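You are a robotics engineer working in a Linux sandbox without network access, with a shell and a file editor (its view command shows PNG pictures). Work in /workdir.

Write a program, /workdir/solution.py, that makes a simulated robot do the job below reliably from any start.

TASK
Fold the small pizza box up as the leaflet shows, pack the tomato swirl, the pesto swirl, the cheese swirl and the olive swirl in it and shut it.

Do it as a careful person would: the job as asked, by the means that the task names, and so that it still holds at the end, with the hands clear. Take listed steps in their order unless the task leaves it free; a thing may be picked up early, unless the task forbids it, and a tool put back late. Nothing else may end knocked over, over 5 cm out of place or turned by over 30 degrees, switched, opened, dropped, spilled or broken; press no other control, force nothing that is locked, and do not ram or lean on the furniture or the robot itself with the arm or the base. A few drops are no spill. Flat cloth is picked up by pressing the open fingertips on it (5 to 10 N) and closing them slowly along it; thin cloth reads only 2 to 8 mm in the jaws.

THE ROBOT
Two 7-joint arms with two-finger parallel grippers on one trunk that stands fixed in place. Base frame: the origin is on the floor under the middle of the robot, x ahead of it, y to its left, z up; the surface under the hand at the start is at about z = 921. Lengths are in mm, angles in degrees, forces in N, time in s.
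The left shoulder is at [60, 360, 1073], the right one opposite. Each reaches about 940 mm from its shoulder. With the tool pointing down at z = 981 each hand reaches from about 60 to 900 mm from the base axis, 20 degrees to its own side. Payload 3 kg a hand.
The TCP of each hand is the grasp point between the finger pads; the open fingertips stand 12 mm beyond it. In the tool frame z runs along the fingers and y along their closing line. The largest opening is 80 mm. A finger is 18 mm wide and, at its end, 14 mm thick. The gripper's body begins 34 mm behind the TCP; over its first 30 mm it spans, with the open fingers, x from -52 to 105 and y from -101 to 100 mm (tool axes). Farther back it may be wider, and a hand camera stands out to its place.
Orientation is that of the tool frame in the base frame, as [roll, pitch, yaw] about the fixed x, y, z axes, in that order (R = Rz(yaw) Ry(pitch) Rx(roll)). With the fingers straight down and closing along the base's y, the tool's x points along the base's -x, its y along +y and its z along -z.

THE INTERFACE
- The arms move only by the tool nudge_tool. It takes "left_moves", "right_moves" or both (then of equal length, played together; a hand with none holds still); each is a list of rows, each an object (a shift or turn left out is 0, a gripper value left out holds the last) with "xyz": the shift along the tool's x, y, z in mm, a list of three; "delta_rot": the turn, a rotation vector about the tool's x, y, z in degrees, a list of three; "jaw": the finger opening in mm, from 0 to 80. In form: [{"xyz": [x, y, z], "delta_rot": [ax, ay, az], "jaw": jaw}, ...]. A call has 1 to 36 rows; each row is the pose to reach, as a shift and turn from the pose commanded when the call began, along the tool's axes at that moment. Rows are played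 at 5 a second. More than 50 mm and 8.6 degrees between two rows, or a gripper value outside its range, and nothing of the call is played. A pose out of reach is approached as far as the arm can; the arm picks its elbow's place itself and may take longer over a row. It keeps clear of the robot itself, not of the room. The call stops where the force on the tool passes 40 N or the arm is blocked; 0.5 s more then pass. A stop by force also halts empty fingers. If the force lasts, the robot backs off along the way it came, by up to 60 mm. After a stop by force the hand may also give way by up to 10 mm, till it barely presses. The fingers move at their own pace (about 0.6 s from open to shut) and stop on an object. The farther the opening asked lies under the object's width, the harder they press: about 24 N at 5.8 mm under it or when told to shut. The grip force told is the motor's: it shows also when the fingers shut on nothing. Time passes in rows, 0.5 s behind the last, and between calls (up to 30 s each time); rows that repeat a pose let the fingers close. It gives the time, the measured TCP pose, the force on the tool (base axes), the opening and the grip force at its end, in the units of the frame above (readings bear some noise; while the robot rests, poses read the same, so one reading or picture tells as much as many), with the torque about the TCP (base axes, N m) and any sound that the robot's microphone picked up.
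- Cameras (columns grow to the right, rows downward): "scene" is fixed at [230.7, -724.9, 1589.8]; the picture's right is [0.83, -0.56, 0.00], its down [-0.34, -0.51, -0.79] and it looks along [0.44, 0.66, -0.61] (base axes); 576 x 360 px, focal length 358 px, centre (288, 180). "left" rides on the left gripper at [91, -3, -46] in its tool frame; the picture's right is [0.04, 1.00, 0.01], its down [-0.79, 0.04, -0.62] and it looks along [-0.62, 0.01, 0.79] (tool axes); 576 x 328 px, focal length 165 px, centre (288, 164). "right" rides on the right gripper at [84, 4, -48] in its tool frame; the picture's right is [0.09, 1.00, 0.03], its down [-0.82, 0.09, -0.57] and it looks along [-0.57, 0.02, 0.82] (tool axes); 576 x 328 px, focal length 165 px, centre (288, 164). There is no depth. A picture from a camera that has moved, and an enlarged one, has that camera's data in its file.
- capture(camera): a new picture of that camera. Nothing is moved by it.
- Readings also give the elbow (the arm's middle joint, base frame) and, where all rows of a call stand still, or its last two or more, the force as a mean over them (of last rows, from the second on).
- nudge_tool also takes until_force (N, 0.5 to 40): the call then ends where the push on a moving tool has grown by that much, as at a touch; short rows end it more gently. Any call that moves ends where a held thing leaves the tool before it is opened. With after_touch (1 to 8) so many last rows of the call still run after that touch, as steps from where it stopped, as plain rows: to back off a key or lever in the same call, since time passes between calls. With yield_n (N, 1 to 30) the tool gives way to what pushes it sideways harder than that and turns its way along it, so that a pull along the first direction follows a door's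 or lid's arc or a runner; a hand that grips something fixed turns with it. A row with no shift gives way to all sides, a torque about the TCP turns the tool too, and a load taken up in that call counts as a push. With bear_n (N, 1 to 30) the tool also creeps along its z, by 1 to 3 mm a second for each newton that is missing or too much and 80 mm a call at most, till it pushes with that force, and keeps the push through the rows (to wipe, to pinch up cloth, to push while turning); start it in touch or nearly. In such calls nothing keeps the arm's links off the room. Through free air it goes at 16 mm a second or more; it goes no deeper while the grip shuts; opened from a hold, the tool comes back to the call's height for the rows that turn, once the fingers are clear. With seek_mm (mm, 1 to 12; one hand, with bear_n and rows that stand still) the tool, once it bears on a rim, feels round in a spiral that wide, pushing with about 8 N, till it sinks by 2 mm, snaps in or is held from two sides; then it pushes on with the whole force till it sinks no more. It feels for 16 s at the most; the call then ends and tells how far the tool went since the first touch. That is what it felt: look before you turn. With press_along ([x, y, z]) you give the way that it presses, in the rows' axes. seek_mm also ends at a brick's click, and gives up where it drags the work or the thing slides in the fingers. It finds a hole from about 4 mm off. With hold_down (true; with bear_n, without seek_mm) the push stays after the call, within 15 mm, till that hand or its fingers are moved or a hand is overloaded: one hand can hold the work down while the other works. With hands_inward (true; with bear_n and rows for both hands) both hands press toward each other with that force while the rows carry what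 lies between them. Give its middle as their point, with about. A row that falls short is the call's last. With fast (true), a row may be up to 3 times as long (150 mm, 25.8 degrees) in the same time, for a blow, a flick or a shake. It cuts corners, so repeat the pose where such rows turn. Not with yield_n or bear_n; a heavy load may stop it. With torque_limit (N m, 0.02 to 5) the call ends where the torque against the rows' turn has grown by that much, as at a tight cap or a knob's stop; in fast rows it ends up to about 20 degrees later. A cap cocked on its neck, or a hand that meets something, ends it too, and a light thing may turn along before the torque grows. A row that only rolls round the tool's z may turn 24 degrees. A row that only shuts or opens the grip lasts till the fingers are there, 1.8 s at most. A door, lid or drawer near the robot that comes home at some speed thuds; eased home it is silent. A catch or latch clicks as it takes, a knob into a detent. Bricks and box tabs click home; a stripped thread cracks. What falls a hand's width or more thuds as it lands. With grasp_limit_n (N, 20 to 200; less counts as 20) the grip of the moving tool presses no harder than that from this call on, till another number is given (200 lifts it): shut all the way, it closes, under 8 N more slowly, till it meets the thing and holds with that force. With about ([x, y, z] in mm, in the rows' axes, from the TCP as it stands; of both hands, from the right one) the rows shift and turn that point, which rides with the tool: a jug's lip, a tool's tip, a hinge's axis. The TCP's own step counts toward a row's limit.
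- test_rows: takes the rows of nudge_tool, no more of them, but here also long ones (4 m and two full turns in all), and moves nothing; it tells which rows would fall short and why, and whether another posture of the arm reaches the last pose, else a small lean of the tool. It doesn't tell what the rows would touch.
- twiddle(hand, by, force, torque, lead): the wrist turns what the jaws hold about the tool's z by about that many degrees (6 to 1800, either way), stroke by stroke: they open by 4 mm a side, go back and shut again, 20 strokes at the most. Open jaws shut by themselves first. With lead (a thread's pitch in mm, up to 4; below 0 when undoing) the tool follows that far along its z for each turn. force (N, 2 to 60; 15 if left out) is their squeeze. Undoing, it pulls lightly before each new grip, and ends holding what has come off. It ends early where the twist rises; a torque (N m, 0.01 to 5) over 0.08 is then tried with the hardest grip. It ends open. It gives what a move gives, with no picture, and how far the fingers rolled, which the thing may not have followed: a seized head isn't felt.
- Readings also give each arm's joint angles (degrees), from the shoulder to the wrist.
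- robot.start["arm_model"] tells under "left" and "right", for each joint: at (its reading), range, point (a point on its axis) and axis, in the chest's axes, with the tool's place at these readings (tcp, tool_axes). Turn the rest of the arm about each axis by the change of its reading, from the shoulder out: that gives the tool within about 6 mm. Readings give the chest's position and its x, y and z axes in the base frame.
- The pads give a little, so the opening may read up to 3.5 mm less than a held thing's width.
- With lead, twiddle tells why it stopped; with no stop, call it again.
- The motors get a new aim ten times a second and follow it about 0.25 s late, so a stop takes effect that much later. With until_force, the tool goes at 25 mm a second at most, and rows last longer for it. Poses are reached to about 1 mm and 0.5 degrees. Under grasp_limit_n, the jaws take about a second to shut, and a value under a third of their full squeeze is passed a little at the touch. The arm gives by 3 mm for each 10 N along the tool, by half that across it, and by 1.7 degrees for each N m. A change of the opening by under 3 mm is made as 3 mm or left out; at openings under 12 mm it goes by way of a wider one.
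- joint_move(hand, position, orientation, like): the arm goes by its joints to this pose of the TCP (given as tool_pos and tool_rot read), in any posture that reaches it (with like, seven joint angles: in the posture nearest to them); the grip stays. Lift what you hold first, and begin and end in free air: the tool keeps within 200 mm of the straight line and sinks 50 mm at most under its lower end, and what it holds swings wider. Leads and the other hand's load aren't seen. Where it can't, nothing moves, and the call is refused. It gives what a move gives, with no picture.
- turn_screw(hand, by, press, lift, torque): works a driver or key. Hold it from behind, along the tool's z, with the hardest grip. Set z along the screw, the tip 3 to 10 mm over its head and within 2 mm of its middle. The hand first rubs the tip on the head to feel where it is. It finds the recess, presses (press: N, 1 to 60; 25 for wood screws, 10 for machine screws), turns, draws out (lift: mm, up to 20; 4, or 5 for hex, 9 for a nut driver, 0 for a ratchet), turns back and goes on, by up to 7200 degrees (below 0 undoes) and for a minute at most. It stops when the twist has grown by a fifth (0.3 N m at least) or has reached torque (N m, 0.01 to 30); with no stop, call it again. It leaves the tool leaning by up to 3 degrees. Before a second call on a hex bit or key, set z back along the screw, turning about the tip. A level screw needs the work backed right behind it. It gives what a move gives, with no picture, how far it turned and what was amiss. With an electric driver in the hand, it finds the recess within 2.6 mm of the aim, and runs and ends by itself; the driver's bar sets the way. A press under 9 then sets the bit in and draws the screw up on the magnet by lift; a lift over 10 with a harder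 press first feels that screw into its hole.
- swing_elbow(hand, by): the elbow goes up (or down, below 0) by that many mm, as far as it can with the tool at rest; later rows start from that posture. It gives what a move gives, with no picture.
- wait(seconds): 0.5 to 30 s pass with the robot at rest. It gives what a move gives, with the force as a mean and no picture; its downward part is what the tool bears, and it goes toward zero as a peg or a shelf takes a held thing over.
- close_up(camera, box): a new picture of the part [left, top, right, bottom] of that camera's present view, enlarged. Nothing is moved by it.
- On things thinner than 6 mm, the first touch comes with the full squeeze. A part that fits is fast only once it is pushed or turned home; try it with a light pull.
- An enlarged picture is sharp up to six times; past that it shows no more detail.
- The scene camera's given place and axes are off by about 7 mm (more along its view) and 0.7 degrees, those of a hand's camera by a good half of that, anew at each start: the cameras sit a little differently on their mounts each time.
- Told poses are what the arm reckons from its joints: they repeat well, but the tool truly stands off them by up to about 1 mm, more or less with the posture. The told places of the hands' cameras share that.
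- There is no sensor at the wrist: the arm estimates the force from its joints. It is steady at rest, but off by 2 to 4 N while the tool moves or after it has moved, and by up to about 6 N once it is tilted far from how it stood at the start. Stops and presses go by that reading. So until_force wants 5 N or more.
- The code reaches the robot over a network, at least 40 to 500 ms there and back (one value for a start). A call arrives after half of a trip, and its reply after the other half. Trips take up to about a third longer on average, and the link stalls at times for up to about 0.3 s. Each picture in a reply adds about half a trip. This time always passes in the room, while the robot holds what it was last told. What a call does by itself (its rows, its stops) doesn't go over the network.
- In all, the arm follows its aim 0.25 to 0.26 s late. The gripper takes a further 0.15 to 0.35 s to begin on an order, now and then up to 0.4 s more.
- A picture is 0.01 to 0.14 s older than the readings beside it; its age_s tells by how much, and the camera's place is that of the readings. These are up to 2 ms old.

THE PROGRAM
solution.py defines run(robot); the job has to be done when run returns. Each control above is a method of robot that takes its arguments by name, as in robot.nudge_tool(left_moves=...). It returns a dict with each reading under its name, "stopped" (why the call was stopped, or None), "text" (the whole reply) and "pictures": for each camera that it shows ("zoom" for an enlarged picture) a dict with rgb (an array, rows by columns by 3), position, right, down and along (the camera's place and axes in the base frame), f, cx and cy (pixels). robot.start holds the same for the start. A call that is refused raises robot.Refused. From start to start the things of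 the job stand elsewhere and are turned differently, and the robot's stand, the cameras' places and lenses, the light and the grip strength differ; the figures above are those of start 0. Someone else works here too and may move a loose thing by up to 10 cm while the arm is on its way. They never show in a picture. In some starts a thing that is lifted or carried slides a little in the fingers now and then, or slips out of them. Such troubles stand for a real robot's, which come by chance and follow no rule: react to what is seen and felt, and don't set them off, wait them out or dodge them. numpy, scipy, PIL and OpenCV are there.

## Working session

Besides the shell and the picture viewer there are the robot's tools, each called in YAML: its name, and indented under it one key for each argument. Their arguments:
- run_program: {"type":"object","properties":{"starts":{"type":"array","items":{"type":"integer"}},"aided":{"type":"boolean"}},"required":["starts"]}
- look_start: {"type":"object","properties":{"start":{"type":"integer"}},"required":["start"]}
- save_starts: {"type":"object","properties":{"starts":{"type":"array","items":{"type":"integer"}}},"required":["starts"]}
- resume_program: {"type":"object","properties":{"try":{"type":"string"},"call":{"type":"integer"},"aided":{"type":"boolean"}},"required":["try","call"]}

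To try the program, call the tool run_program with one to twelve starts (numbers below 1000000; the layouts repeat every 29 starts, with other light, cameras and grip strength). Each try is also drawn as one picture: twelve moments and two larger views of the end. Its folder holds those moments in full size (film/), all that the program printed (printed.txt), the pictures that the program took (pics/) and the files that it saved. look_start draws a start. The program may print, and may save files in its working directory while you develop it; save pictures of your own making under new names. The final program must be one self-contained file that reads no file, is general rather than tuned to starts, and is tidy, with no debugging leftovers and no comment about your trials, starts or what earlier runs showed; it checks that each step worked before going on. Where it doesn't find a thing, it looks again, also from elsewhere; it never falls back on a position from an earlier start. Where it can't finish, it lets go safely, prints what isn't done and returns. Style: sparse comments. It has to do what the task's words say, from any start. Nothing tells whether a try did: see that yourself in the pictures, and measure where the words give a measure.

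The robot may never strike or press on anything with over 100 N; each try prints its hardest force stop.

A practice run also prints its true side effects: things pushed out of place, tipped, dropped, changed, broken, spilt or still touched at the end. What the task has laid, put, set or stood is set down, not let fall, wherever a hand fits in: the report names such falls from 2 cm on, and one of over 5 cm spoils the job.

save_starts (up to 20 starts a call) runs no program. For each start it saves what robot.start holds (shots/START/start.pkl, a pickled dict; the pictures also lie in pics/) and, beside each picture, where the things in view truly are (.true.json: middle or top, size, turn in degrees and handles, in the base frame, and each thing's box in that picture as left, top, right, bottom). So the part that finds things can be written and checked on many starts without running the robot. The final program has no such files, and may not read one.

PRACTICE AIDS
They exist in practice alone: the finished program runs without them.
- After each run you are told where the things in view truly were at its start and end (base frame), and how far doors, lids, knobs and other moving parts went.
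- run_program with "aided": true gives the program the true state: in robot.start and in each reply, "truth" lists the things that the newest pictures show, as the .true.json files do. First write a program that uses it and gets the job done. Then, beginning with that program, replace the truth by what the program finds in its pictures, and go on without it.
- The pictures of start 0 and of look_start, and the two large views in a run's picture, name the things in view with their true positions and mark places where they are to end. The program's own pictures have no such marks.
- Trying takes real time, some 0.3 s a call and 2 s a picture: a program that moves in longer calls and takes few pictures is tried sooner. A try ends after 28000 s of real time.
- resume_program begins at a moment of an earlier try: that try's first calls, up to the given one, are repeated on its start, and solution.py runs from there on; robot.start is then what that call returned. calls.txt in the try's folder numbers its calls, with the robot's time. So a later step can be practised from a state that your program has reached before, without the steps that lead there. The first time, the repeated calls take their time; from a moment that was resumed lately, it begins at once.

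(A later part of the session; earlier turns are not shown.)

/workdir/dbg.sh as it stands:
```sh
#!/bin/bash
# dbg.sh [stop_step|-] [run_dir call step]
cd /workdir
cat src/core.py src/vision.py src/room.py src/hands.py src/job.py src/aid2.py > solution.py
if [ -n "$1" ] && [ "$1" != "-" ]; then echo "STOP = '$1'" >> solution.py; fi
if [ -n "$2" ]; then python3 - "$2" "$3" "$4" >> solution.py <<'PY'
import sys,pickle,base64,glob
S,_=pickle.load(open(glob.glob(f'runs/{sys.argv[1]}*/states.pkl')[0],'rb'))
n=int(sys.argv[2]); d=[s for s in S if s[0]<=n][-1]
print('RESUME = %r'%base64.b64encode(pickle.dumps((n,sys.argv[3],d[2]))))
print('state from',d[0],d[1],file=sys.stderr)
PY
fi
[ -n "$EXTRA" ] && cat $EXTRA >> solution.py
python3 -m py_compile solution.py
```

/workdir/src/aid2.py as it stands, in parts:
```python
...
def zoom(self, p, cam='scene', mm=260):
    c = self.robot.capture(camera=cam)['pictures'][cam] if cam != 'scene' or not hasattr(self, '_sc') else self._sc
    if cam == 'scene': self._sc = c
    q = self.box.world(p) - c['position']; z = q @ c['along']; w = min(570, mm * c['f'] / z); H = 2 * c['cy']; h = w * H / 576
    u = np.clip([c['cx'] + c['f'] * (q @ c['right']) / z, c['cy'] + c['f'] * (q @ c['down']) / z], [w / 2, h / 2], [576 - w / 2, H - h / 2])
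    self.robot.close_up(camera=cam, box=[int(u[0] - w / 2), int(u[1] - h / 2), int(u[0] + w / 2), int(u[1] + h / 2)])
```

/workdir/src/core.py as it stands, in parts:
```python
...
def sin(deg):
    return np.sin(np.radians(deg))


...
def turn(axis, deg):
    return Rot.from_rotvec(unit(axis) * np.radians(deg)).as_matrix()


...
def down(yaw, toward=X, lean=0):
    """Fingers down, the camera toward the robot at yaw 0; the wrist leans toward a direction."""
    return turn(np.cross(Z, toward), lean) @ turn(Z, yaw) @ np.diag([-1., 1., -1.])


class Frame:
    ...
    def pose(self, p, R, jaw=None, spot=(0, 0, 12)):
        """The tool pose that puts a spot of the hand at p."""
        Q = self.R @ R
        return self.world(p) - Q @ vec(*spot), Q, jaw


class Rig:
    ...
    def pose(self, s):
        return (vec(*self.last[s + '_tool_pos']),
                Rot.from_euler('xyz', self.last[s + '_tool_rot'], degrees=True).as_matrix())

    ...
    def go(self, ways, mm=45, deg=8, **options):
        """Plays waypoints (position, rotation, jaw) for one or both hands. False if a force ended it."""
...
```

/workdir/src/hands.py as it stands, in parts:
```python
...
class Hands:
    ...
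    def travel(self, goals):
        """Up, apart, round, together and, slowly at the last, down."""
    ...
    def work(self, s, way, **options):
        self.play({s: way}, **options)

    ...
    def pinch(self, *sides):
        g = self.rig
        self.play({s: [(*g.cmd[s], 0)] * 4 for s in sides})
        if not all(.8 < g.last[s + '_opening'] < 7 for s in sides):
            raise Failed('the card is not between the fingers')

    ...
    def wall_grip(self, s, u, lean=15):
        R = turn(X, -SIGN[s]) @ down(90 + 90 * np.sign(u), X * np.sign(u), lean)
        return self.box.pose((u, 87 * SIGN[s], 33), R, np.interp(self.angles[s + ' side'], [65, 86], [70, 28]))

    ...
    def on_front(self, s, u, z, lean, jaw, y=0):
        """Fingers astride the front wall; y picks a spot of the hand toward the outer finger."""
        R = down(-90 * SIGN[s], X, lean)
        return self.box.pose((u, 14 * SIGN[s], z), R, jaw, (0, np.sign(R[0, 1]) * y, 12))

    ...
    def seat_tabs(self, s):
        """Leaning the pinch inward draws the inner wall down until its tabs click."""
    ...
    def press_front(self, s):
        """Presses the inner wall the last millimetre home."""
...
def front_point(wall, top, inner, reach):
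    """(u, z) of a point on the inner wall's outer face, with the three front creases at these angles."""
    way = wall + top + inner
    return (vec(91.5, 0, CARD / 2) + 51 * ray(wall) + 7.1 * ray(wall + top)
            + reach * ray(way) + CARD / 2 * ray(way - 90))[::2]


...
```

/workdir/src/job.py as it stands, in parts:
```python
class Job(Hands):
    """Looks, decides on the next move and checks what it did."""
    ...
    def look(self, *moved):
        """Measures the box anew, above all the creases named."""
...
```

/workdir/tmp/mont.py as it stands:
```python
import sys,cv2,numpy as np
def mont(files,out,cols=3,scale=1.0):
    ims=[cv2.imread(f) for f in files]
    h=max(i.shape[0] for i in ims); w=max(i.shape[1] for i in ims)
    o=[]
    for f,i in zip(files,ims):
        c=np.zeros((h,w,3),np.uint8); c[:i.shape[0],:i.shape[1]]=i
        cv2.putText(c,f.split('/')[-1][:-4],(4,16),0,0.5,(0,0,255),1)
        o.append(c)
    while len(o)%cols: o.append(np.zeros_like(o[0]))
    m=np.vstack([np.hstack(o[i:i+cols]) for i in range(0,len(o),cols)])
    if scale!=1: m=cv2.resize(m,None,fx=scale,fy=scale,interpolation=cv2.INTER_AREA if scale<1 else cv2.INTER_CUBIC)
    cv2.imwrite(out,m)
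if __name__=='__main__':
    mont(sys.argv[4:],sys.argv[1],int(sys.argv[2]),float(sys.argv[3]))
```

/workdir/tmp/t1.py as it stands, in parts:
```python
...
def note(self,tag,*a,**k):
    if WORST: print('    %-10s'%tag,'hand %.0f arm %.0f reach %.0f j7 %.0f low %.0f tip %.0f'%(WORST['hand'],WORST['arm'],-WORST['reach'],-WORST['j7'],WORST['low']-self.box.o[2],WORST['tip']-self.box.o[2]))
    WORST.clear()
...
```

View /workdir/tmp/m.png

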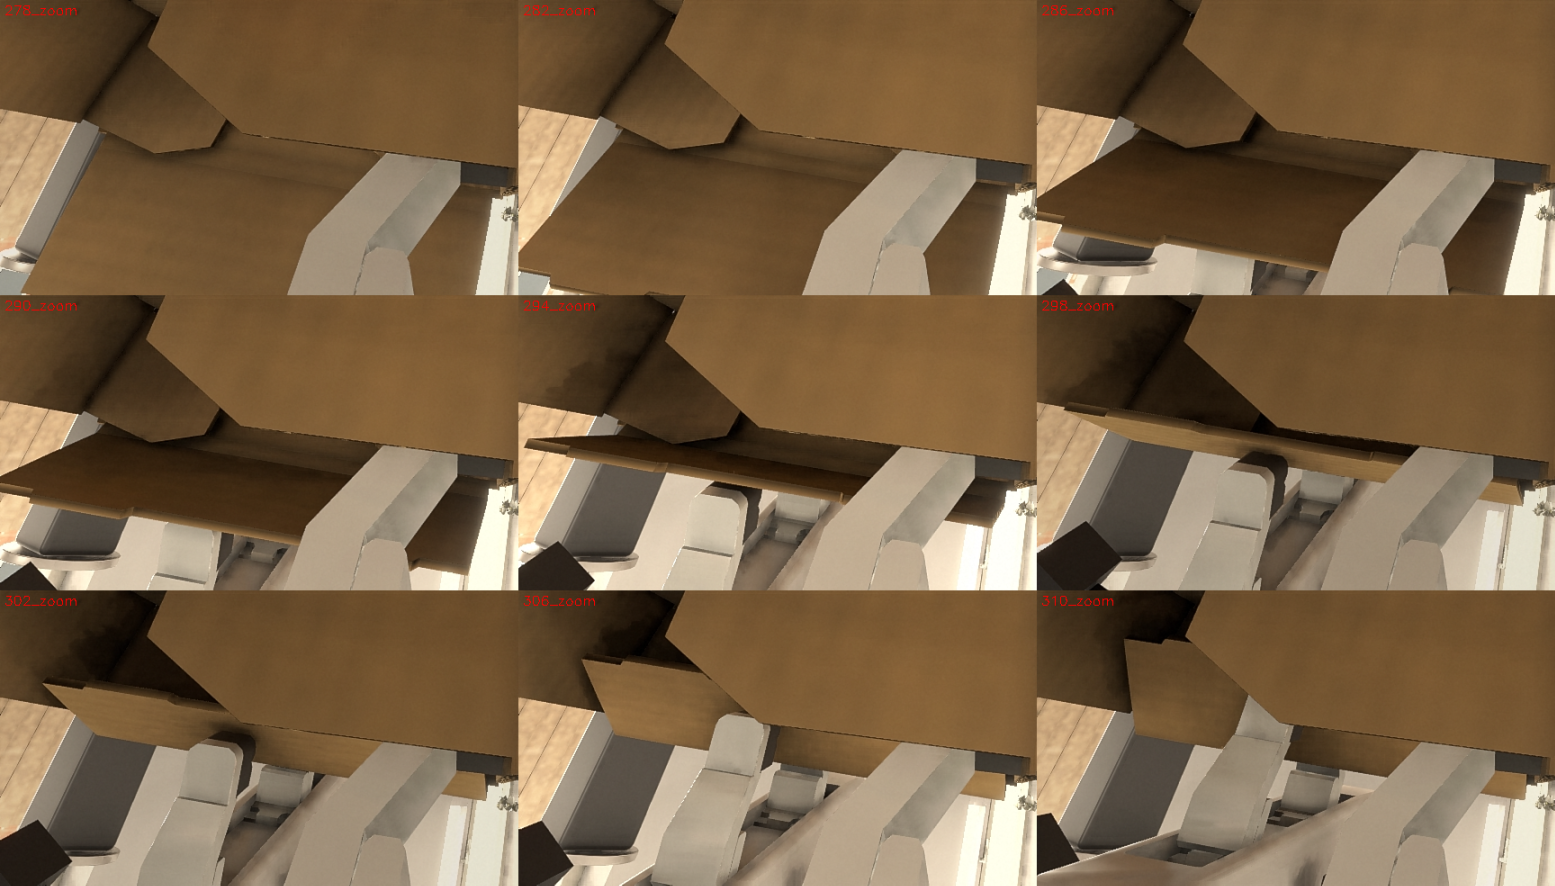

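```bash
cd /workdir && cat > tmp/x2.py <<'EOF'

def run(robot):
    self = Job(robot); g = self.rig; s, t = 'right', 'left'
    first = 41
    way = [self.on_front(s, *(front_point(first, 0, 0, 44) + (22, 0)), 12, 45, -36)]
    way += [self.on_front(s, *front_point(*a), lean, 45, -36) for *a, lean in (
        (first, 0, 0, 44, 12), (55, 3, 3, 44, 14), (70, 5, 5, 44, 18), (90, 6, 6, 40, 22), (92, 12, 8, 25, 24), (93, 35, 10, 25, 26), (93, 60, 12, 25, 28))]
    way += [self.on_front(s, u, z, 28, 45, -22.5) for u, z in ((72, 54), (71, 46), (71, 46), (63, 48), (55, 50))]
    self.travel({t: self.wall_grip(t, -58, 22), s: way[0]}); self.pinch(t)
    self.work(s, way[:5], mm=6)
    for w in way[5:]:
        self.work(s, [w], mm=6); self.note('w', look=True)
    zoom(self, (88, -20, 50), 'left', 220)
    for u, z, lean, jaw in ((95.5, 31, 22, 43), (94.5, 29, 14, 40), (94, 26, 6, 36), (93.5, 23, 0, 32), (94.5, 19, -3, 29), (95.5, 15, -6, 29)):
        ok = g.go({s: [self.on_front(s, u, z, lean, jaw, jaw / 2)] * 3}); self.note('d', look=True)
        if not ok: return
    zoom(self, (88, -20, 30), 'left', 220)
    self.work(s, [self.on_front(s, 94, 15, -5, 0, 10)] + [self.on_front(s, 93.3, 14, -3, 0, 4.8)] * 5)
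    self.note('shut', self.rig.last[s + '_opening'], look=True)
    self.seat_tabs(s); self.angles.update({'front': 90, 'top': 80, 'inner': 100, 'left side': 89, 'right side': 89}); self.look()
    self.press_front(s); self.look()
EOF
EXTRA=tmp/x2.py ./dbg.sh - 056_start1 227 fold_front
```

```text
state from 227 roll_front
```

resume_program:
  try: "056_start1"
  call: 227
  aided: true

```text
start 1: the program ran to its end; ended at 604 s after 60 calls; force stops 0; side effects: none; picture: runs/058_start1/film.png
truly, at the start (base frame, mm): small pizza box middle [556.0, -290.0, 927.0], turned -44.0 degrees; tomato swirl middle [664.0, 213.0, 951.0], turned -161.0 degrees; small pizza box inside top [557.0, -289.0, 929.0], turned -44.0 degrees; pesto swirl middle [732.0, 266.0, 951.0], turned 15.0 degrees; cheese swirl middle [648.0, 313.0, 951.0], turned 91.0 degrees; olive swirl middle [705.0, 378.0, 951.0], turned 15.0 degrees; small serving board middle [693.0, 294.0, 932.0], turned -153.0 degrees; small pizza box back wall middle [638.0, -206.0, 927.0], turned to -0.0 degrees (shut 90.0, open 0.0); small pizza box right side middle [636.0, -369.0, 927.0], turned to 0.0 degrees (shut 90.0, open 0.0); small pizza box right back ear middle [717.0, -285.0, 927.0], turned to 0.0 degrees (shut 90.0, open 0.0); small pizza box left side middle [475.0, -212.0, 927.0], turned to 0.0 degrees (shut 90.0, open 0.0); small pizza box left back ear middle [557.0, -129.0, 927.0], turned to 0.0 degrees (shut 90.0, open 0.0); small pizza box front wall middle [474.0, -374.0, 927.0], turned to -0.0 degrees (shut 90.0, open 0.0); small pizza box right front ear middle [554.0, -453.0, 927.0], turned to -0.0 degrees (shut 90.0, open 0.0); small pizza box lid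 middle [716.0, -126.0, 927.0], turned to 0.0 degrees (shut 90.0, open 0.0); pop-up socket tower middle [637.0, -544.0, 990.0], slid to 160.0 (shut 0.0, open -6.0)
truly, at the end (base frame, mm): small pizza box middle [470.0, -46.0, 927.0], turned 57.0 degrees; tomato swirl middle [664.0, 213.0, 951.0], turned -161.0 degrees; small pizza box inside top [468.0, -45.0, 929.0], turned 57.0 degrees; pesto swirl middle [732.0, 266.0, 951.0], turned 15.0 degrees; cheese swirl middle [648.0, 313.0, 951.0], turned 91.0 degrees; olive swirl middle [705.0, 378.0, 951.0], turned 15.0 degrees; small pizza box right side middle [519.0, 29.0, 953.0], turned to 82.3 degrees (shut 90.0, open 0.0); small pizza box left side middle [420.0, -122.0, 952.0], turned to 79.6 degrees (shut 90.0, open 0.0); small pizza box right back ear middle [433.0, 52.0, 956.0], turned to 97.6 degrees (shut 90.0, open 0.0); small pizza box left back ear middle [363.0, -51.0, 957.0], turned to 95.0 degrees (shut 90.0, open 0.0); small pizza box right front ear middle [578.0, -44.0, 956.0], turned to 86.4 degrees (shut 90.0, open 0.0); small pizza box inner wall middle [557.0, -103.0, 983.0], turned to 71.5 degrees (shut 90.0, open 0.0); small pizza box left front ear middle [511.0, -148.0, 958.0], turned to 85.1 degrees (shut 90.0, open 0.0); small pizza box wall top middle [575.0, -115.0, 969.0], turned to 32.9 degrees (shut 90.0, open 0.0); small pizza box back wall middle [372.0, 19.0, 927.0], turned to -0.0 degrees (shut 90.0, open 0.0); small pizza box front wall middle [560.0, -105.0, 946.0], turned to 48.0 degrees (shut 90.0, open 0.0)
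truly, parts that move: small pizza box back wall turns from 90 (shut) to 0 (open) degrees: -0 at the start, -0.1 to 0.6 on the way, -0 at the end; small pizza box right side turns from 90 (shut) to 0 (open) degrees: 0 at the start, 0 to 90.4 on the way, 82.3 at the end; small pizza box right back ear turns from 90 (shut) to 0 (open) degrees: 0 at the start, 0 to 97.7 on the way, 97.6 at the end; small pizza box left side turns from 90 (shut) to 0 (open) degrees: 0 at the start, 0 to 89.8 on the way, 79.6 at the end; small pizza box left back ear turns from 90 (shut) to 0 (open) degrees: 0 at the start, 0 to 95.3 on the way, 95 at the end; small pizza box front wall turns from 90 (shut) to 0 (open) degrees: -0 at the start, -0 to 91.2 on the way, 48 at the end; small pizza box right front ear turns from 90 (shut) to 0 (open) degrees: -0 at the start, -0 to 108.5 on the way, 86.4 at the end; small pizza box lid turns from 90 (shut) to 0 (open) degrees: 0 at the start, 0 to 0 on the way, 0 at the end
```

```bash
cd /workdir; sed -E 's/ [lr]be [0-9]+//g; s/\| l \[[^|]*\|/|/' runs/058*/log.txt | cut -c1-250
```

```text
233 540    w | r [113.7 -13.5  70.7] F [ 4. -1.  8.] j45.0 | true-est [-0.1 -0.8 -0.2] -0.0 front 90 top 12 inner 10 ls 89 lfe 90 rs 78 rfe 92
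235 542    w | r [100.4 -14.1  62. ] F [6. 1. 6.] j44.8 | true-est [-0.4 -0.7 -0.2] -0.2 front 91 top 32 inner 13 ls 89 lfe 94 rs 78 rfe 95
237 543    w | r [ 93.8 -14.3  53.4] F [ 9. -2. 17.] j45.2 | true-est [-0.5 -1.  -0.2] -0.1 front 91 top 34 inner 32 ls 88 lfe 108 rs 79 rfe 97
239 544    w | r [ 92.8 -14.   50.2] F [ 4. -4. 18.] j45.8 | true-est [-0.5 -1.  -0.2] -0.1 front 91 top 33 inner 48 ls 89 lfe 105 rs 79 rfe 96
241 545    w | r [ 92.9 -13.9  45. ] F [ 2. -4. 26.] j46.0 | true-est [-0.5 -1.  -0.2] -0.1 front 91 top 31 inner 70 ls 89 lfe 106 rs 81 rfe 95
243 546    w | r [ 93.3 -14.   43.4] F [ 3. -4. 22.] j45.6 | true-est [-0.5 -1.  -0.2] -0.1 front 91 top 31 inner 78 ls 89 lfe 104 rs 82 rfe 94
245 547    w | r [ 83.3 -13.8  38.7] F [ 3. -0.  8.] j45.2 | true-est [-0.3 -0.9 -0.2] -0.0 front 90 top 32 inner 80 ls 89 lfe 90 rs 82 rfe 93
247 548    w | r [ 75.7 -14.1  40.4] F [4. 1. 4.] j45.0 | true-est [-0.2 -1.1 -0.2] 0.1 front 90 top 31 inner 74 ls 88 lfe 90 rs 82 rfe 93
251 550    d | r [ 75.9 -14.   40.5] F [1. 2. 5.] j42.2 | true-est [ 0.1 -1.1 -0.2] 0.1 front 90 top 31 inner 78 ls 88 lfe 90 rs 82 rfe 93
253 551    d | r [ 75.3 -13.9  36.4] F [2. 0. 8.] j39.4 | true-est [ 0.3 -1.  -0.2] 0.2 front 90 top 29 inner 91 ls 88 lfe 90 rs 82 rfe 92
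255 553    d | r [ 75.8 -13.6  32.3] F [ 2.  2. 10.] j36.6 | true-est [ 0.3 -1.  -0.2] 0.2 front 90 top 30 inner 100 ls 88 lfe 90 rs 84 rfe 92
257 554    d | r [ 77.1 -13.7  27.8] F [ 1.  1. 10.] j32.6 | true-est [ 0.3 -1.  -0.2] 0.2 front 90 top 32 inner 107 ls 88 lfe 90 rs 84 rfe 91
258    ! stopped in row 3 (right hand): the held thing left the tool; the commanded pose is now the measured one
259 556    d | r [ 79.8 -13.3  21.7] F [2. 1. 2.] j29.2 | true-est [ 0.4 -0.9 -0.2] 0.3 front 90 top 36 inner 113 ls 88 lfe 90 rs 86 rfe 91
260    ! stopped in row 3 (right hand): the held thing left the tool; the commanded pose is now the measured one
261 558    d | r [ 81.2 -13.3  14.4] F [ 1. -1.  3.] j29.2 | true-est [ 0.4 -0.9 -0.2] 0.3 front 90 top 37 inner 118 ls 88 lfe 90 rs 87 rfe 90
265 560    shut 9.0 | r [ 89.  -13.9  14.3] F [3. 1. 6.] j9.0 | true-est [-0.  -0.9 -0.2] 0.1 front 91 top 57 inner 122 ls 89 lfe 90 rs 88 rfe 90
267 564    seat 0.0 10.0 | r [ 89.1 -13.9  13.2] F [ 6. -3.  6.] j10.0 | true-est [-0.5 -0.6 -0.2] -0.0 front 90 top 60 inner 120 ls 89 lfe 90 rs 88 rfe 90
269 569    seat 0.0 12.0 | r [ 90.3 -14.1  29.1] F [ 8. -4.  4.] j12.0 | true-est [ 0.2  1.2 -0.2] 0.4 tilt 1 front 90 top 60 inner 120 ls 90 lfe 90 rs 88 rfe 90
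271 574    seat 0.0 11.4 | r [ 90.  -14.7  21.6] F [ 7. -4.  7.] j11.4 | true-est [-0.4 -0.  -0.2] 0.2 front 90 top 60 inner 119 ls 89 lfe 90 rs 88 rfe 90
277 584  SEEN 0.59 [462.  -52.  926.2] -35.7 true-est [ 0.6  0.2 -0.2] 0.2 front 90/52 top 80/33 inner 100/71 rs 85/80
282 595    press | r [77.6 15.2 55. ] F [-2. -7. 23.] j0.0 | true-est [ 0.8  0.6 -0.2] 0.5 front 47 top 35 inner 88 ls 90 lfe 87 rs 90 rfe 89
287 604  SEEN 0.60 [469.2 -45.5 926.2] -33.6 true-est [ 0.3  0.2 -0.2] 0.3 front 90/48 top 80/33 inner 100/72 rs 84/80
```

```bash
cd /workdir && for r in 033 034 035; do echo "== $r"; grep '##' runs/${r}*/printed.txt | sed -E 's/ [lr]ber [0-9]+//g; s/\[[^]]*\]//' | cut -c1-140 | head -24; done
```

```text
== 033
##  261.0  57.0  fwl 90 iwl 44 lfer 91 lse 90 rfer 90 rse 90 wtp 97
## deep 263.3  57.0  fwl 90 iwl 59 lfer 90 lse 90 rfer 90 rse 90 wtp 97
## a 265.2  56.0  fwl 90 iwl 110 lfer 90 lse 89 rfer 90 rse 90 wtp 70
## b 266.7  56.0  fwl 90 iwl 110 lfer 90 lse 89 rfer 90 rse 90 wtp 70
## c 268.2  57.0  fwl 90 iwl 111 lfer 90 lse 88 rfer 90 rse 89 wtp 69
## d 269.6  57.0  fwl 90 iwl 111 lfer 90 lse 88 rfer 90 rse 89 wtp 69
## open 271.2  57.0  fwl 90 iwl 109 lfer 90 lse 88 rfer 90 rse 89 wtp 70
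== 034
##  271.4  57.0  fwl 90 iwl 109 lse 88 rse 89 wtp 70
## z54 276.6  57.0  fwl 90 iwl 108 lse 88 rse 89 wtp 70
## z52 277.6  57.0  fwl 90 iwl 108 lse 88 rse 89 wtp 70
## z50 278.6  57.0  fwl 90 iwl 108 lse 88 rse 89 wtp 70
## up 284.7  57.0  fwl 90 iwl 108 lse 88 rse 89 wtp 70
##  287.8  57.0  fwl 90 iwl 108 lse 88 rse 89 wtp 70
##  287.8  57.0  fwl 90 iwl 108 lse 88 rse 89 wtp 70
== 035
##  297.0  57.0  fwl 90 iwl 108 lfer 90 lse 88 rse 89 wtp 70
## a 309.1  57.0  fwl 90 iwl 108 lfer 90 lse 88 rse 88 wtp 72
## b 310.3  57.0 1 fwl 90 iwl 105 lfer 90 lse 89 rse 89 wtp 76
## c 312.1  57.0  fwl 90 iwl 103 lfer 90 lse 89 rse 89 wtp 76
## open 313.7  57.0  fwl 90 iwl 103 lfer 90 lse 89 rse 89 wtp 76
## d 317.8  57.0  fwl 90 iwl 101 lfer 90 lse 89 rse 89 wtp 80
## open 324.3  57.0  fwl 90 iwl 100 lfer 90 lse 89 rse 89 wtp 79
```

```bash
cd /workdir && ls runs/058*/pics/*.png | tail -22 | xargs -n1 basename | tr '\n' ' '
```

```text
287_scene.png 289_scene.png 291_scene.png 292_left.png 293_zoom.png 295_scene.png 297_scene.png 299_scene.png 301_scene.png 303_scene.png 305_scene.png 306_left.png 307_zoom.png 309_scene.png 311_scene.png 313_scene.png 315_scene.png 320_left.png 321_right.png 326_scene.png 330_left.png 331_right.png 
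```

```bash
cd /workdir && for r in 029 030 031 032 033; do echo "== $r"; grep -v '^ *$' runs/${r}*/printed.txt | sed -E 's/ [lr]ber [0-9]+//g; s/\| l \[[^|]*\|/|/' | cut -c1-150 | tail -n 12; done | head -70; grep -i -n "click" runs/03[345]*/printed.txt | cut -c1-200; python3 tmp/mont.py tmp/m.png 2 1.2 runs/058*/pics/{293_zoom,307_zoom,320_left,321_right}.png
```

```text
== 029
  File "solution.py", line 442, in run
    f.roll_front('right'); f.locate('front')
    ~~~~~~~~~~~~^^^^^^^^^
  File "solution.py", line 342, in roll_front
    self.work(s, [at((93.3, 0, z), lean, jaw, jaw / 2) for z, lean, jaw in
    ~~~~~~~~~^^^^^^^^^^^^^^^^^^^^^^^^^^^^^^^^^^^^^^^^^^^^^^^^^^^^^^^^^^^^^
                  ((33, 28, 45), (32, 20, 45), (30, 12, 41), (27, 5, 37), (24, 0, 34), (20, 0, 28), (16, 0, 23), (13, 0, 18), (12, 0, 14)) for _ in ra
                  ^^^^^^^^^^^^^^^^^^^^^^^^^^^^^^^^^^^^^^^^^^^^^^^^^^^^^^^^^^^^^^^^^^^^^^^^^^^^^^^^^^^^^^^^^^^^^^^^^^^^^^^^^^^^^^^^^^^^^^^^^^^^^^^^^^^^
  File "solution.py", line 210, in work
    raise Failed('a force stop: ' + self.rig.last['stopped'])
<run_path>.Failed: a force stop: stopped in row 9 (right hand): the force on the tool passed its limit at 50 N (the readings are from after the stop);
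== 030
## down 258.6 [492.0, -89.0, 919.0] 57.0  lfer 79 lse 79 rfer 80 rse 90
  down  32.5 | r [ 76.7 -14.3  23.9] F [ 0.7 -0.5  0.1]
## down 260.6 [492.0, -89.0, 919.0] 57.0  lfer 79 lse 79 rfer 80 rse 90
  down  20.3 | r [ 83.  -14.   15.3] F [ 0.1 -0.4 -0.2]
## down 262.7 [492.0, -89.0, 919.0] 57.0  lfer 79 lse 79 rfer 80 rse 90
  down  14.3 | r [ 85.8 -14.2  12.1] F [ 0.3 -0.3 -0.8]
## down 264.1 [492.0, -89.0, 919.0] 57.0  lfer 79 lse 79 rfer 80 rse 90
  shut  0.0 | r [ 87.2 -14.1  12.2] F [ 0.1 -0.1 -1.2]
## shut 266.2 [492.0, -89.0, 919.0] 57.0  lfer 79 lse 79 rfer 80 rse 90
['time_s: 266.2', "right joints allow a turn about the tool's z of: [150.0, -180.0]"]
## front 269.5 [492.0, -89.0, 919.0] 57.0  lfer 79 lse 79 rfer 80 rse 81
## front 269.5 [492.0, -89.0, 919.0] 57.0  lfer 79 lse 79 rfer 80 rse 81
== 031
  File "<frozen runpy>", line 88, in _run_code
  File "solution.py", line 443, in run
    f.roll_front('right'); f.locate('front')
    ~~~~~~~~~~~~^^^^^^^^^
  File "solution.py", line 344, in roll_front
    self.work(s, [at((u, 0, z), lean, jaw, jaw / 2) for u, z, lean, jaw in part for _ in range(3)])
    ~~~~~~~~~^^^^^^^^^^^^^^^^^^^^^^^^^^^^^^^^^^^^^^^^^^^^^^^^^^^^^^^^^^^^^^^^^^^^^^^^^^^^^^^^^^^^^^
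  File "solution.py", line 210, in work
    raise Failed('a force stop: ' + self.rig.last['stopped'])
<run_path>.Failed: a force stop: stopped in row 3 (right hand): the held thing left the tool; the commanded pose is now the measured one
== 032
## down 258.8 [493.0, -89.0, 919.0] 57.0  fwl 90 iwl 19 lfer 102 lse 92 rfer 90 rse 89 wtp 88
  down  32.2 | r [ 77.  -12.9  25.3] F [ 1.2 -1.6  5.5]
## down 260.8 [493.0, -89.0, 919.0] 57.0  fwl 90 iwl 44 lfer 91 lse 90 rfer 90 rse 90 wtp 97
  down  22.6 | r [ 82.4 -12.9  18.7] F [-1.4 -2.1  7.3]
## down 263.4 [493.0, -89.0, 919.0] 57.0  fwl 90 iwl 62 lfer 90 lse 90 rfer 90 rse 90 wtp 96
  down  20.3 | r [ 84.1 -12.5  18.7] F [-5.7 -4.6 15. ]
## down 264.8 [494.0, -89.0, 919.0] 57.0  fwl 89 iwl 70 lfer 90 lse 89 rfer 90 rse 90 wtp 91
  shut  20.0 | r [ 84.9 -12.2  18.7] F [-7.4 -3.9 15.4]
## shut 266.9 [494.0, -89.0, 919.0] 57.0  fwl 89 iwl 73 lfer 90 lse 89 rfer 90 rse 90 wtp 90
['time_s: 266.9', "right joints allow a turn about the tool's z of: [150.0, -180.0]"]
## front 270.9 [511.0, -94.0, 990.0] 59.0 21 fwl 86 iwl 57 lfer 89 lse 88 rfer 89 rse 88 wtp 73
## front 270.9 [511.0, -94.0, 989.0] 59.0 21 fwl 86 iwl 56 lfer 89 lse 88 rfer 89 rse 88 wtp 72
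== 033
  b  9.4 28.5 | r [ 86.8 -16.   13.7] F [ 4.4 -2.9  1.7]
## b 266.7 [491.0, -88.0, 919.0] 56.0  fwl 90 iwl 110 lfer 90 lse 89 rfer 90 rse 90 wtp 70
[]
  c  9.1 28.3 | r [ 88.2 -15.3  13.9] F [2.  0.7 2.4]
## c 268.2 [493.0, -89.0, 919.0] 57.0  fwl 90 iwl 111 lfer 90 lse 88 rfer 90 rse 89 wtp 69
[]
  d  9.6 29.4 | r [ 87.9 -15.2  14. ] F [-0.4  0.  -0.1]
## d 269.6 [493.0, -89.0, 920.0] 57.0  fwl 90 iwl 111 lfer 90 lse 88 rfer 90 rse 89 wtp 69
[]
  open  59.5 0.1 | r [ 88.2 -15.5  13.5] F [ 1.  -0.6  0.2]
## open 271.2 [493.0, -89.0, 919.0] 57.0  fwl 90 iwl 109 lfer 90 lse 88 rfer 90 rse 89 wtp 70
[]
runs/035_start26/printed.txt:14:  d  13.0 | l [-11.5 277.6 151.2] F [-0.2  1.2  0.2] | r [ 87.5 -13.2  30.8] F [ 2.2 -1.2  4.6] heard: click, click
runs/035_start26/printed.txt:16:['heard: click, click']
```

View /workdir/tmp/m.png

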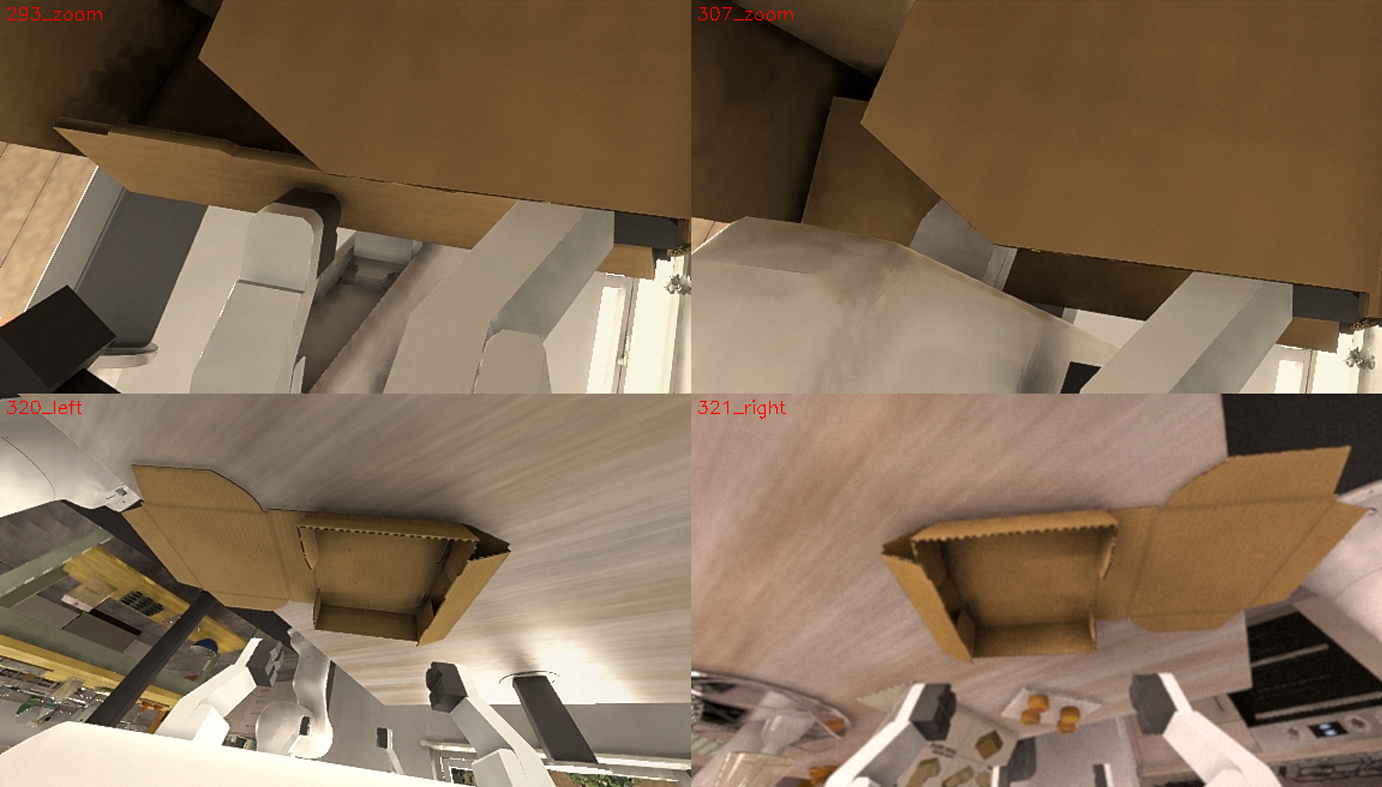

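```bash
cd /workdir && cat > tmp/x2.py <<'EOF'

def run(robot):
    self = Job(robot); g = self.rig; s, t = 'right', 'left'
    first = 41
    way = [self.on_front(s, *(front_point(first, 0, 0, 44) + (22, 0)), 12, 45, -36)]
    way += [self.on_front(s, *front_point(*a), lean, 45, -36) for *a, lean in (
        (first, 0, 0, 44, 12), (55, 3, 3, 44, 14), (70, 5, 5, 44, 18), (90, 6, 6, 40, 22), (92, 12, 8, 25, 24), (93, 35, 10, 25, 26), (92, 48, 11, 25, 27), (91, 60, 12, 25, 28))]
    way += [self.on_front(s, u, z, 28, 45, -22.5) for u, z in ((72, 54), (71, 48), (63, 49), (55, 50))]
    def grip(tilt, jaw):
        return self.box.pose((-58, 86.5 - 32 * sin(tilt), 33), turn(X, tilt) @ down(0, -X, 22), jaw)
    self.travel({t: self.wall_grip(t, -58, 22), s: way[0]}); self.pinch(t)
    self.work(t, [grip(TILT, 0)])
    self.work(s, way[:5], mm=6)
    for w in way[5:]:
        self.work(s, [w], mm=6); self.note('w', look=True)
        if w is way[8]: zoom(self, (88, 60, 50), 'right', 100); zoom(self, (88, -60, 50), 'right', 100); zoom(self, (88, 70, 50), 'left', 90); zoom(self, (88, -60, 50), 'left', 100)
TILT = 2.5
EOF
EXTRA=tmp/x2.py ./dbg.sh - 056_start1 227 fold_front
```

```text
state from 227 roll_front
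```

resume_program:
  try: "056_start1"
  call: 227
  aided: true

```text
start 1: the program ran to its end; ended at 550 s after 29 calls; force stops 0; side effects: bake box inner is still touched; bake box right side is still touched; picture: runs/059_start1/film.png
truly, at the start (base frame, mm): small pizza box middle [556.0, -290.0, 927.0], turned -44.0 degrees; tomato swirl middle [664.0, 213.0, 951.0], turned -161.0 degrees; small pizza box inside top [557.0, -289.0, 929.0], turned -44.0 degrees; pesto swirl middle [732.0, 266.0, 951.0], turned 15.0 degrees; cheese swirl middle [648.0, 313.0, 951.0], turned 91.0 degrees; olive swirl middle [705.0, 378.0, 951.0], turned 15.0 degrees; small serving board middle [693.0, 294.0, 932.0], turned -153.0 degrees; small pizza box back wall middle [638.0, -206.0, 927.0], turned to -0.0 degrees (shut 90.0, open 0.0); small pizza box right side middle [636.0, -369.0, 927.0], turned to 0.0 degrees (shut 90.0, open 0.0); small pizza box right back ear middle [717.0, -285.0, 927.0], turned to 0.0 degrees (shut 90.0, open 0.0); small pizza box left side middle [475.0, -212.0, 927.0], turned to 0.0 degrees (shut 90.0, open 0.0); small pizza box left back ear middle [557.0, -129.0, 927.0], turned to 0.0 degrees (shut 90.0, open 0.0); small pizza box front wall middle [474.0, -374.0, 927.0], turned to -0.0 degrees (shut 90.0, open 0.0); small pizza box right front ear middle [554.0, -453.0, 927.0], turned to -0.0 degrees (shut 90.0, open 0.0); small pizza box lid middle [716.0, -126.0, 927.0], turned to 0.0 degrees (shut 90.0, open 0.0); pop-up socket tower middle [637.0, -544.0, 990.0], slid to 160.0 (shut 0.0, open -6.0)
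truly, at the end (base frame, mm): small pizza box middle [462.0, -52.0, 927.0], turned 54.0 degrees; tomato swirl middle [664.0, 213.0, 951.0], turned -161.0 degrees; pesto swirl middle [732.0, 266.0, 951.0], turned 15.0 degrees; cheese swirl middle [648.0, 313.0, 951.0], turned 91.0 degrees; olive swirl middle [705.0, 378.0, 951.0], turned 15.0 degrees; small pizza box wall top middle [533.0, -104.0, 979.0], turned to 70.2 degrees (shut 90.0, open 0.0); small pizza box inner wall middle [511.0, -88.0, 977.0], turned to 28.0 degrees (shut 90.0, open 0.0); small pizza box front wall middle [536.0, -106.0, 953.0], turned to 89.8 degrees (shut 90.0, open 0.0); small pizza box right back ear middle [427.0, 44.0, 952.0], turned to 97.7 degrees (shut 90.0, open 0.0); small pizza box left front ear middle [494.0, -149.0, 954.0], turned to 99.8 degrees (shut 90.0, open 0.0); small pizza box right side middle [512.0, 17.0, 953.0], turned to 92.0 degrees (shut 90.0, open 0.0); small pizza box back wall middle [367.0, 16.0, 927.0], turned to -0.0 degrees (shut 90.0, open 0.0); small pizza box left side middle [410.0, -124.0, 953.0], turned to 86.8 degrees (shut 90.0, open 0.0); small pizza box left back ear middle [358.0, -50.0, 954.0], turned to 95.2 degrees (shut 90.0, open 0.0); small pizza box right lid wing middle [333.0, 167.0, 927.0], turned to 0.1 degrees (shut 90.0, open 0.0); small pizza box lid middle [276.0, 82.0, 927.0], turned to 0.0 degrees (shut 90.0, open 0.0)
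truly, parts that move: small pizza box back wall turns from 90 (shut) to 0 (open) degrees: -0 at the start, -0.1 to 0.1 on the way, -0 at the end; small pizza box right side turns from 90 (shut) to 0 (open) degrees: 0 at the start, 0 to 92 on the way, 92 at the end; small pizza box right back ear turns from 90 (shut) to 0 (open) degrees: 0 at the start, 0 to 97.7 on the way, 97.7 at the end; small pizza box left side turns from 90 (shut) to 0 (open) degrees: 0 at the start, 0 to 86.8 on the way, 86.8 at the end; small pizza box left back ear turns from 90 (shut) to 0 (open) degrees: 0 at the start, 0 to 95.3 on the way, 95.2 at the end; small pizza box front wall turns from 90 (shut) to 0 (open) degrees: -0 at the start, -0 to 90.7 on the way, 89.8 at the end; small pizza box right front ear turns from 90 (shut) to 0 (open) degrees: -0 at the start, -0 to 94 on the way, 94 at the end; small pizza box lid turns from 90 (shut) to 0 (open) degrees: 0 at the start, 0 to 0 on the way, 0 at the end
```

```bash
cd /workdir; sed -E 's/ [lr]be [0-9]+//g; s/\| l \[[^|]*\|/|/' runs/059*/log.txt | cut -c1-250;  python3 tmp/mont.py tmp/m.png 2 1.1 runs/059*/pics/*zoom.png
```

```text
234 541    w | r [114.4 -14.   70.6] F [ 3. -2.  4.] j44.8 | true-est [-0.1 -1.5 -0.2] -0.1 front 90 top 12 inner 9 ls 92 lfe 90 rs 78 rfe 92
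236 542    w | r [100.7 -14.6  62.2] F [4. 0. 6.] j44.8 | true-est [-0.3 -1.6 -0.2] -0.3 front 91 top 32 inner 13 ls 92 lfe 92 rs 78 rfe 95
238 543    w | r [ 96.5 -13.9  57.2] F [5. 1. 9.] j44.8 | true-est [-0.7 -1.  -0.2] -0.4 front 91 top 37 inner 18 ls 92 lfe 94 rs 78 rfe 97
240 544    w | r [ 94.3 -13.9  53.9] F [ 2. -2. 16.] j45.6 | true-est [-0.7 -1.  -0.2] -0.4 front 91 top 39 inner 24 ls 92 lfe 94 rs 79 rfe 97
250 546    w | r [ 91.9 -13.9  48.7] F [ 0. -3. 16.] j45.8 | true-est [-0.6 -1.1 -0.2] -0.3 front 90 top 54 inner 26 ls 92 rs 82 rfe 99
252 547    w | r [ 90.6 -13.8  43.4] F [ 0. -4. 17.] j46.0 | true-est [-0.6 -1.1 -0.2] -0.3 front 90 top 67 inner 29 ls 92 rs 86 rfe 100
254 548    w | r [ 85.7 -13.8  42.8] F [ 5. -1. 12.] j45.2 | true-est [-0.8 -1.2 -0.2] -0.1 front 90 top 68 inner 29 ls 92 rs 86 rfe 100
256 550    w | r [ 76.1 -13.9  41.4] F [3. 1. 8.] j45.0 | true-est [-0.6 -1.1 -0.2] -0.3 front 90 top 70 inner 28 ls 92 rs 87 rfe 100
```

View /workdir/tmp/m.png

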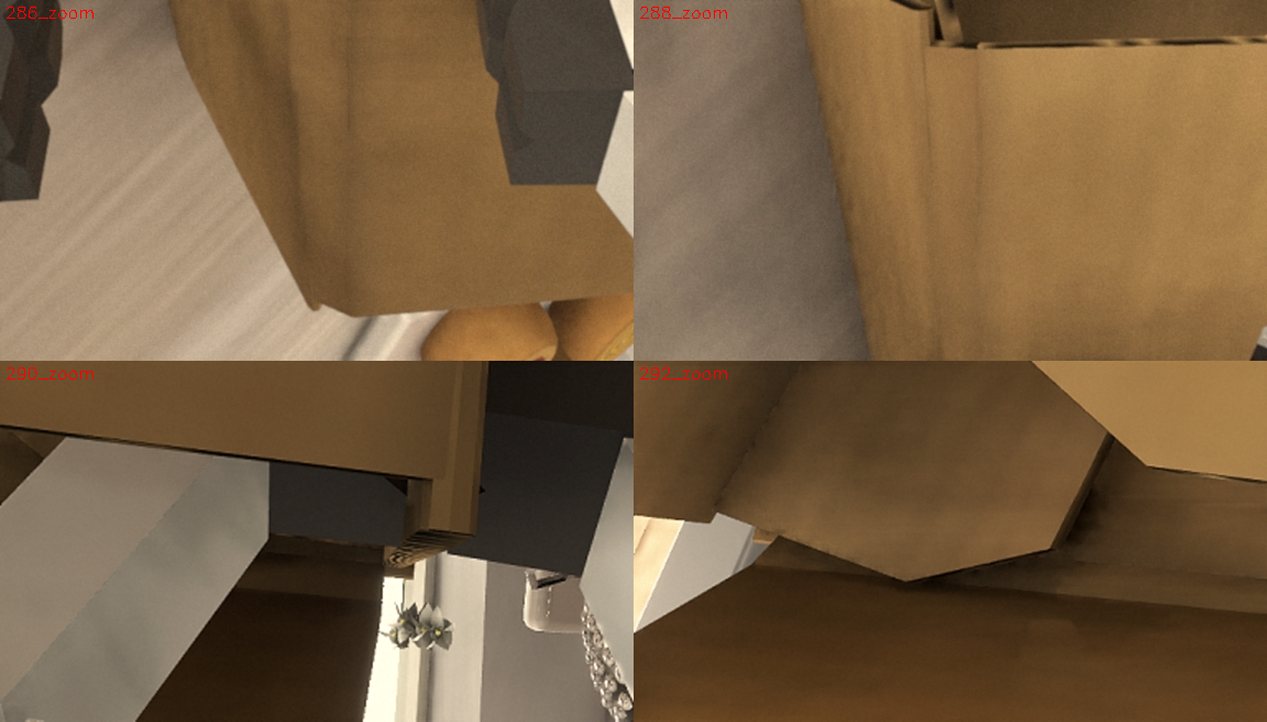

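```bash
cd /workdir && cat > tmp/x2.py <<'EOF'

def run(robot):
    self = Job(robot); g = self.rig; s, t = 'right', 'left'
    first = 41
    way = [self.on_front(s, *(front_point(first, 0, 0, 44) + (22, 0)), 12, 45, -36)]
    way += [self.on_front(s, *front_point(*a), lean, 45, -36) for *a, lean in (
        (first, 0, 0, 44, 12), (55, 3, 3, 44, 14), (70, 5, 5, 44, 18), (90, 6, 6, 40, 22), (92, 12, 8, 25, 24), (92, 35, 10, 25, 26), (91, 60, 12, 25, 28))]
    way += [self.on_front(s, u, z, 28, 45, -22.5) for u, z in ((72, 54), (71, 46))]
    def grip(tilt, jaw):
        return self.box.pose((-58, 86.5 - 32 * sin(tilt), 33), turn(X, tilt) @ down(0, -X, 22), jaw)
    self.travel({t: self.wall_grip(t, -58, 22), s: way[0]}); self.pinch(t)
    self.work(t, [grip(1.5, 0)])
    self.work(s, way, mm=6); self.note('w', look=True)
    self.work(t, [grip(.5, 0)])
    self.work(s, [self.on_front(s, u, z, 28, 45, -22.5) for u, z in ((63, 47), (55, 48))], mm=6); self.note('w', look=True)
    for u, z, lean, jaw in ((95.5, 29, 22, 43), (95, 28, 14, 40), (94.5, 26, 6, 36), (94, 23, 0, 32), (94.5, 19, -3, 29), (95.5, 15, -6, 29)):
        ok = g.go({s: [self.on_front(s, u, z, lean, jaw, jaw / 2)] * 3}); self.note('d', look=True)
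        if not ok: return
    self.work(s, [self.on_front(s, 94, 15, -5, 0, 10)] + [self.on_front(s, 93.3, 14, -3, 0, 4.8)] * 5)
    self.note('shut', self.rig.last[s + '_opening'], look=True)
    for z in (12, 9, 6, 3, 0):
        ok = g.go({s: [self.on_front(s, 88.3, z, -3, 0)] * 2}); self.note('palm', z, look=True)
        if not ok: break
    g.go({s: [self.on_front(s, 88.3, 10, 0, 0)] * 2}); self.note('up', look=True)
    self.seat_tabs(s)
    self.note('end', look=True)
EOF
EXTRA=tmp/x2.py ./dbg.sh - 056_start1 227 fold_front
```

```text
state from 227 roll_front
```

resume_program:
  try: "056_start1"
  call: 227
  aided: true

```text
start 1: the program ran to its end; ended at 583 s after 45 calls; force stops 0; side effects: none; picture: runs/060_start1/film.png
truly, at the start (base frame, mm): small pizza box middle [556.0, -290.0, 927.0], turned -44.0 degrees; tomato swirl middle [664.0, 213.0, 951.0], turned -161.0 degrees; small pizza box inside top [557.0, -289.0, 929.0], turned -44.0 degrees; pesto swirl middle [732.0, 266.0, 951.0], turned 15.0 degrees; cheese swirl middle [648.0, 313.0, 951.0], turned 91.0 degrees; olive swirl middle [705.0, 378.0, 951.0], turned 15.0 degrees; small serving board middle [693.0, 294.0, 932.0], turned -153.0 degrees; small pizza box back wall middle [638.0, -206.0, 927.0], turned to -0.0 degrees (shut 90.0, open 0.0); small pizza box right side middle [636.0, -369.0, 927.0], turned to 0.0 degrees (shut 90.0, open 0.0); small pizza box right back ear middle [717.0, -285.0, 927.0], turned to 0.0 degrees (shut 90.0, open 0.0); small pizza box left side middle [475.0, -212.0, 927.0], turned to 0.0 degrees (shut 90.0, open 0.0); small pizza box left back ear middle [557.0, -129.0, 927.0], turned to 0.0 degrees (shut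 90.0, open 0.0); small pizza box front wall middle [474.0, -374.0, 927.0], turned to -0.0 degrees (shut 90.0, open 0.0); small pizza box right front ear middle [554.0, -453.0, 927.0], turned to -0.0 degrees (shut 90.0, open 0.0); small pizza box lid middle [716.0, -126.0, 927.0], turned to 0.0 degrees (shut 90.0, open 0.0); pop-up socket tower middle [637.0, -544.0, 990.0], slid to 160.0 (shut 0.0, open -6.0)
truly, at the end (base frame, mm): small pizza box middle [462.0, -52.0, 927.0], turned 54.0 degrees; tomato swirl middle [664.0, 213.0, 951.0], turned -161.0 degrees; small pizza box inside top [460.0, -51.0, 929.0], turned 54.0 degrees; pesto swirl middle [732.0, 266.0, 951.0], turned 15.0 degrees; cheese swirl middle [648.0, 313.0, 951.0], turned 91.0 degrees; olive swirl middle [705.0, 378.0, 951.0], turned 15.0 degrees; small pizza box inner wall middle [543.0, -111.0, 984.0], turned to 71.5 degrees (shut 90.0, open 0.0); small pizza box wall top middle [562.0, -124.0, 971.0], turned to 33.3 degrees (shut 90.0, open 0.0); small pizza box right back ear middle [429.0, 47.0, 956.0], turned to 96.6 degrees (shut 90.0, open 0.0); small pizza box left front ear middle [499.0, -156.0, 958.0], turned to 85.0 degrees (shut 90.0, open 0.0); small pizza box front wall middle [549.0, -115.0, 947.0], turned to 52.0 degrees (shut 90.0, open 0.0); small pizza box right side middle [514.0, 21.0, 953.0], turned to 82.2 degrees (shut 90.0, open 0.0); small pizza box right front ear middle [571.0, -55.0, 956.0], turned to 86.3 degrees (shut 90.0, open 0.0); small pizza box left side middle [409.0, -127.0, 952.0], turned to 79.5 degrees (shut 90.0, open 0.0); small pizza box back wall middle [366.0, 16.0, 927.0], turned to -0.0 degrees (shut 90.0, open 0.0); small pizza box left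 back ear middle [355.0, -54.0, 957.0], turned to 95.0 degrees (shut 90.0, open 0.0)
truly, parts that move: small pizza box back wall turns from 90 (shut) to 0 (open) degrees: -0 at the start, -0.3 to 0.8 on the way, -0 at the end; small pizza box right side turns from 90 (shut) to 0 (open) degrees: 0 at the start, 0 to 91.5 on the way, 82.2 at the end; small pizza box right back ear turns from 90 (shut) to 0 (open) degrees: 0 at the start, 0 to 97.7 on the way, 96.6 at the end; small pizza box left side turns from 90 (shut) to 0 (open) degrees: 0 at the start, 0 to 87.9 on the way, 79.5 at the end; small pizza box left back ear turns from 90 (shut) to 0 (open) degrees: 0 at the start, 0 to 95.3 on the way, 95 at the end; small pizza box front wall turns from 90 (shut) to 0 (open) degrees: -0 at the start, -0 to 91.1 on the way, 52 at the end; small pizza box right front ear turns from 90 (shut) to 0 (open) degrees: -0 at the start, -0 to 105.9 on the way, 86.3 at the end; small pizza box lid turns from 90 (shut) to 0 (open) degrees: 0 at the start, 0 to 0 on the way, 0 at the end
```

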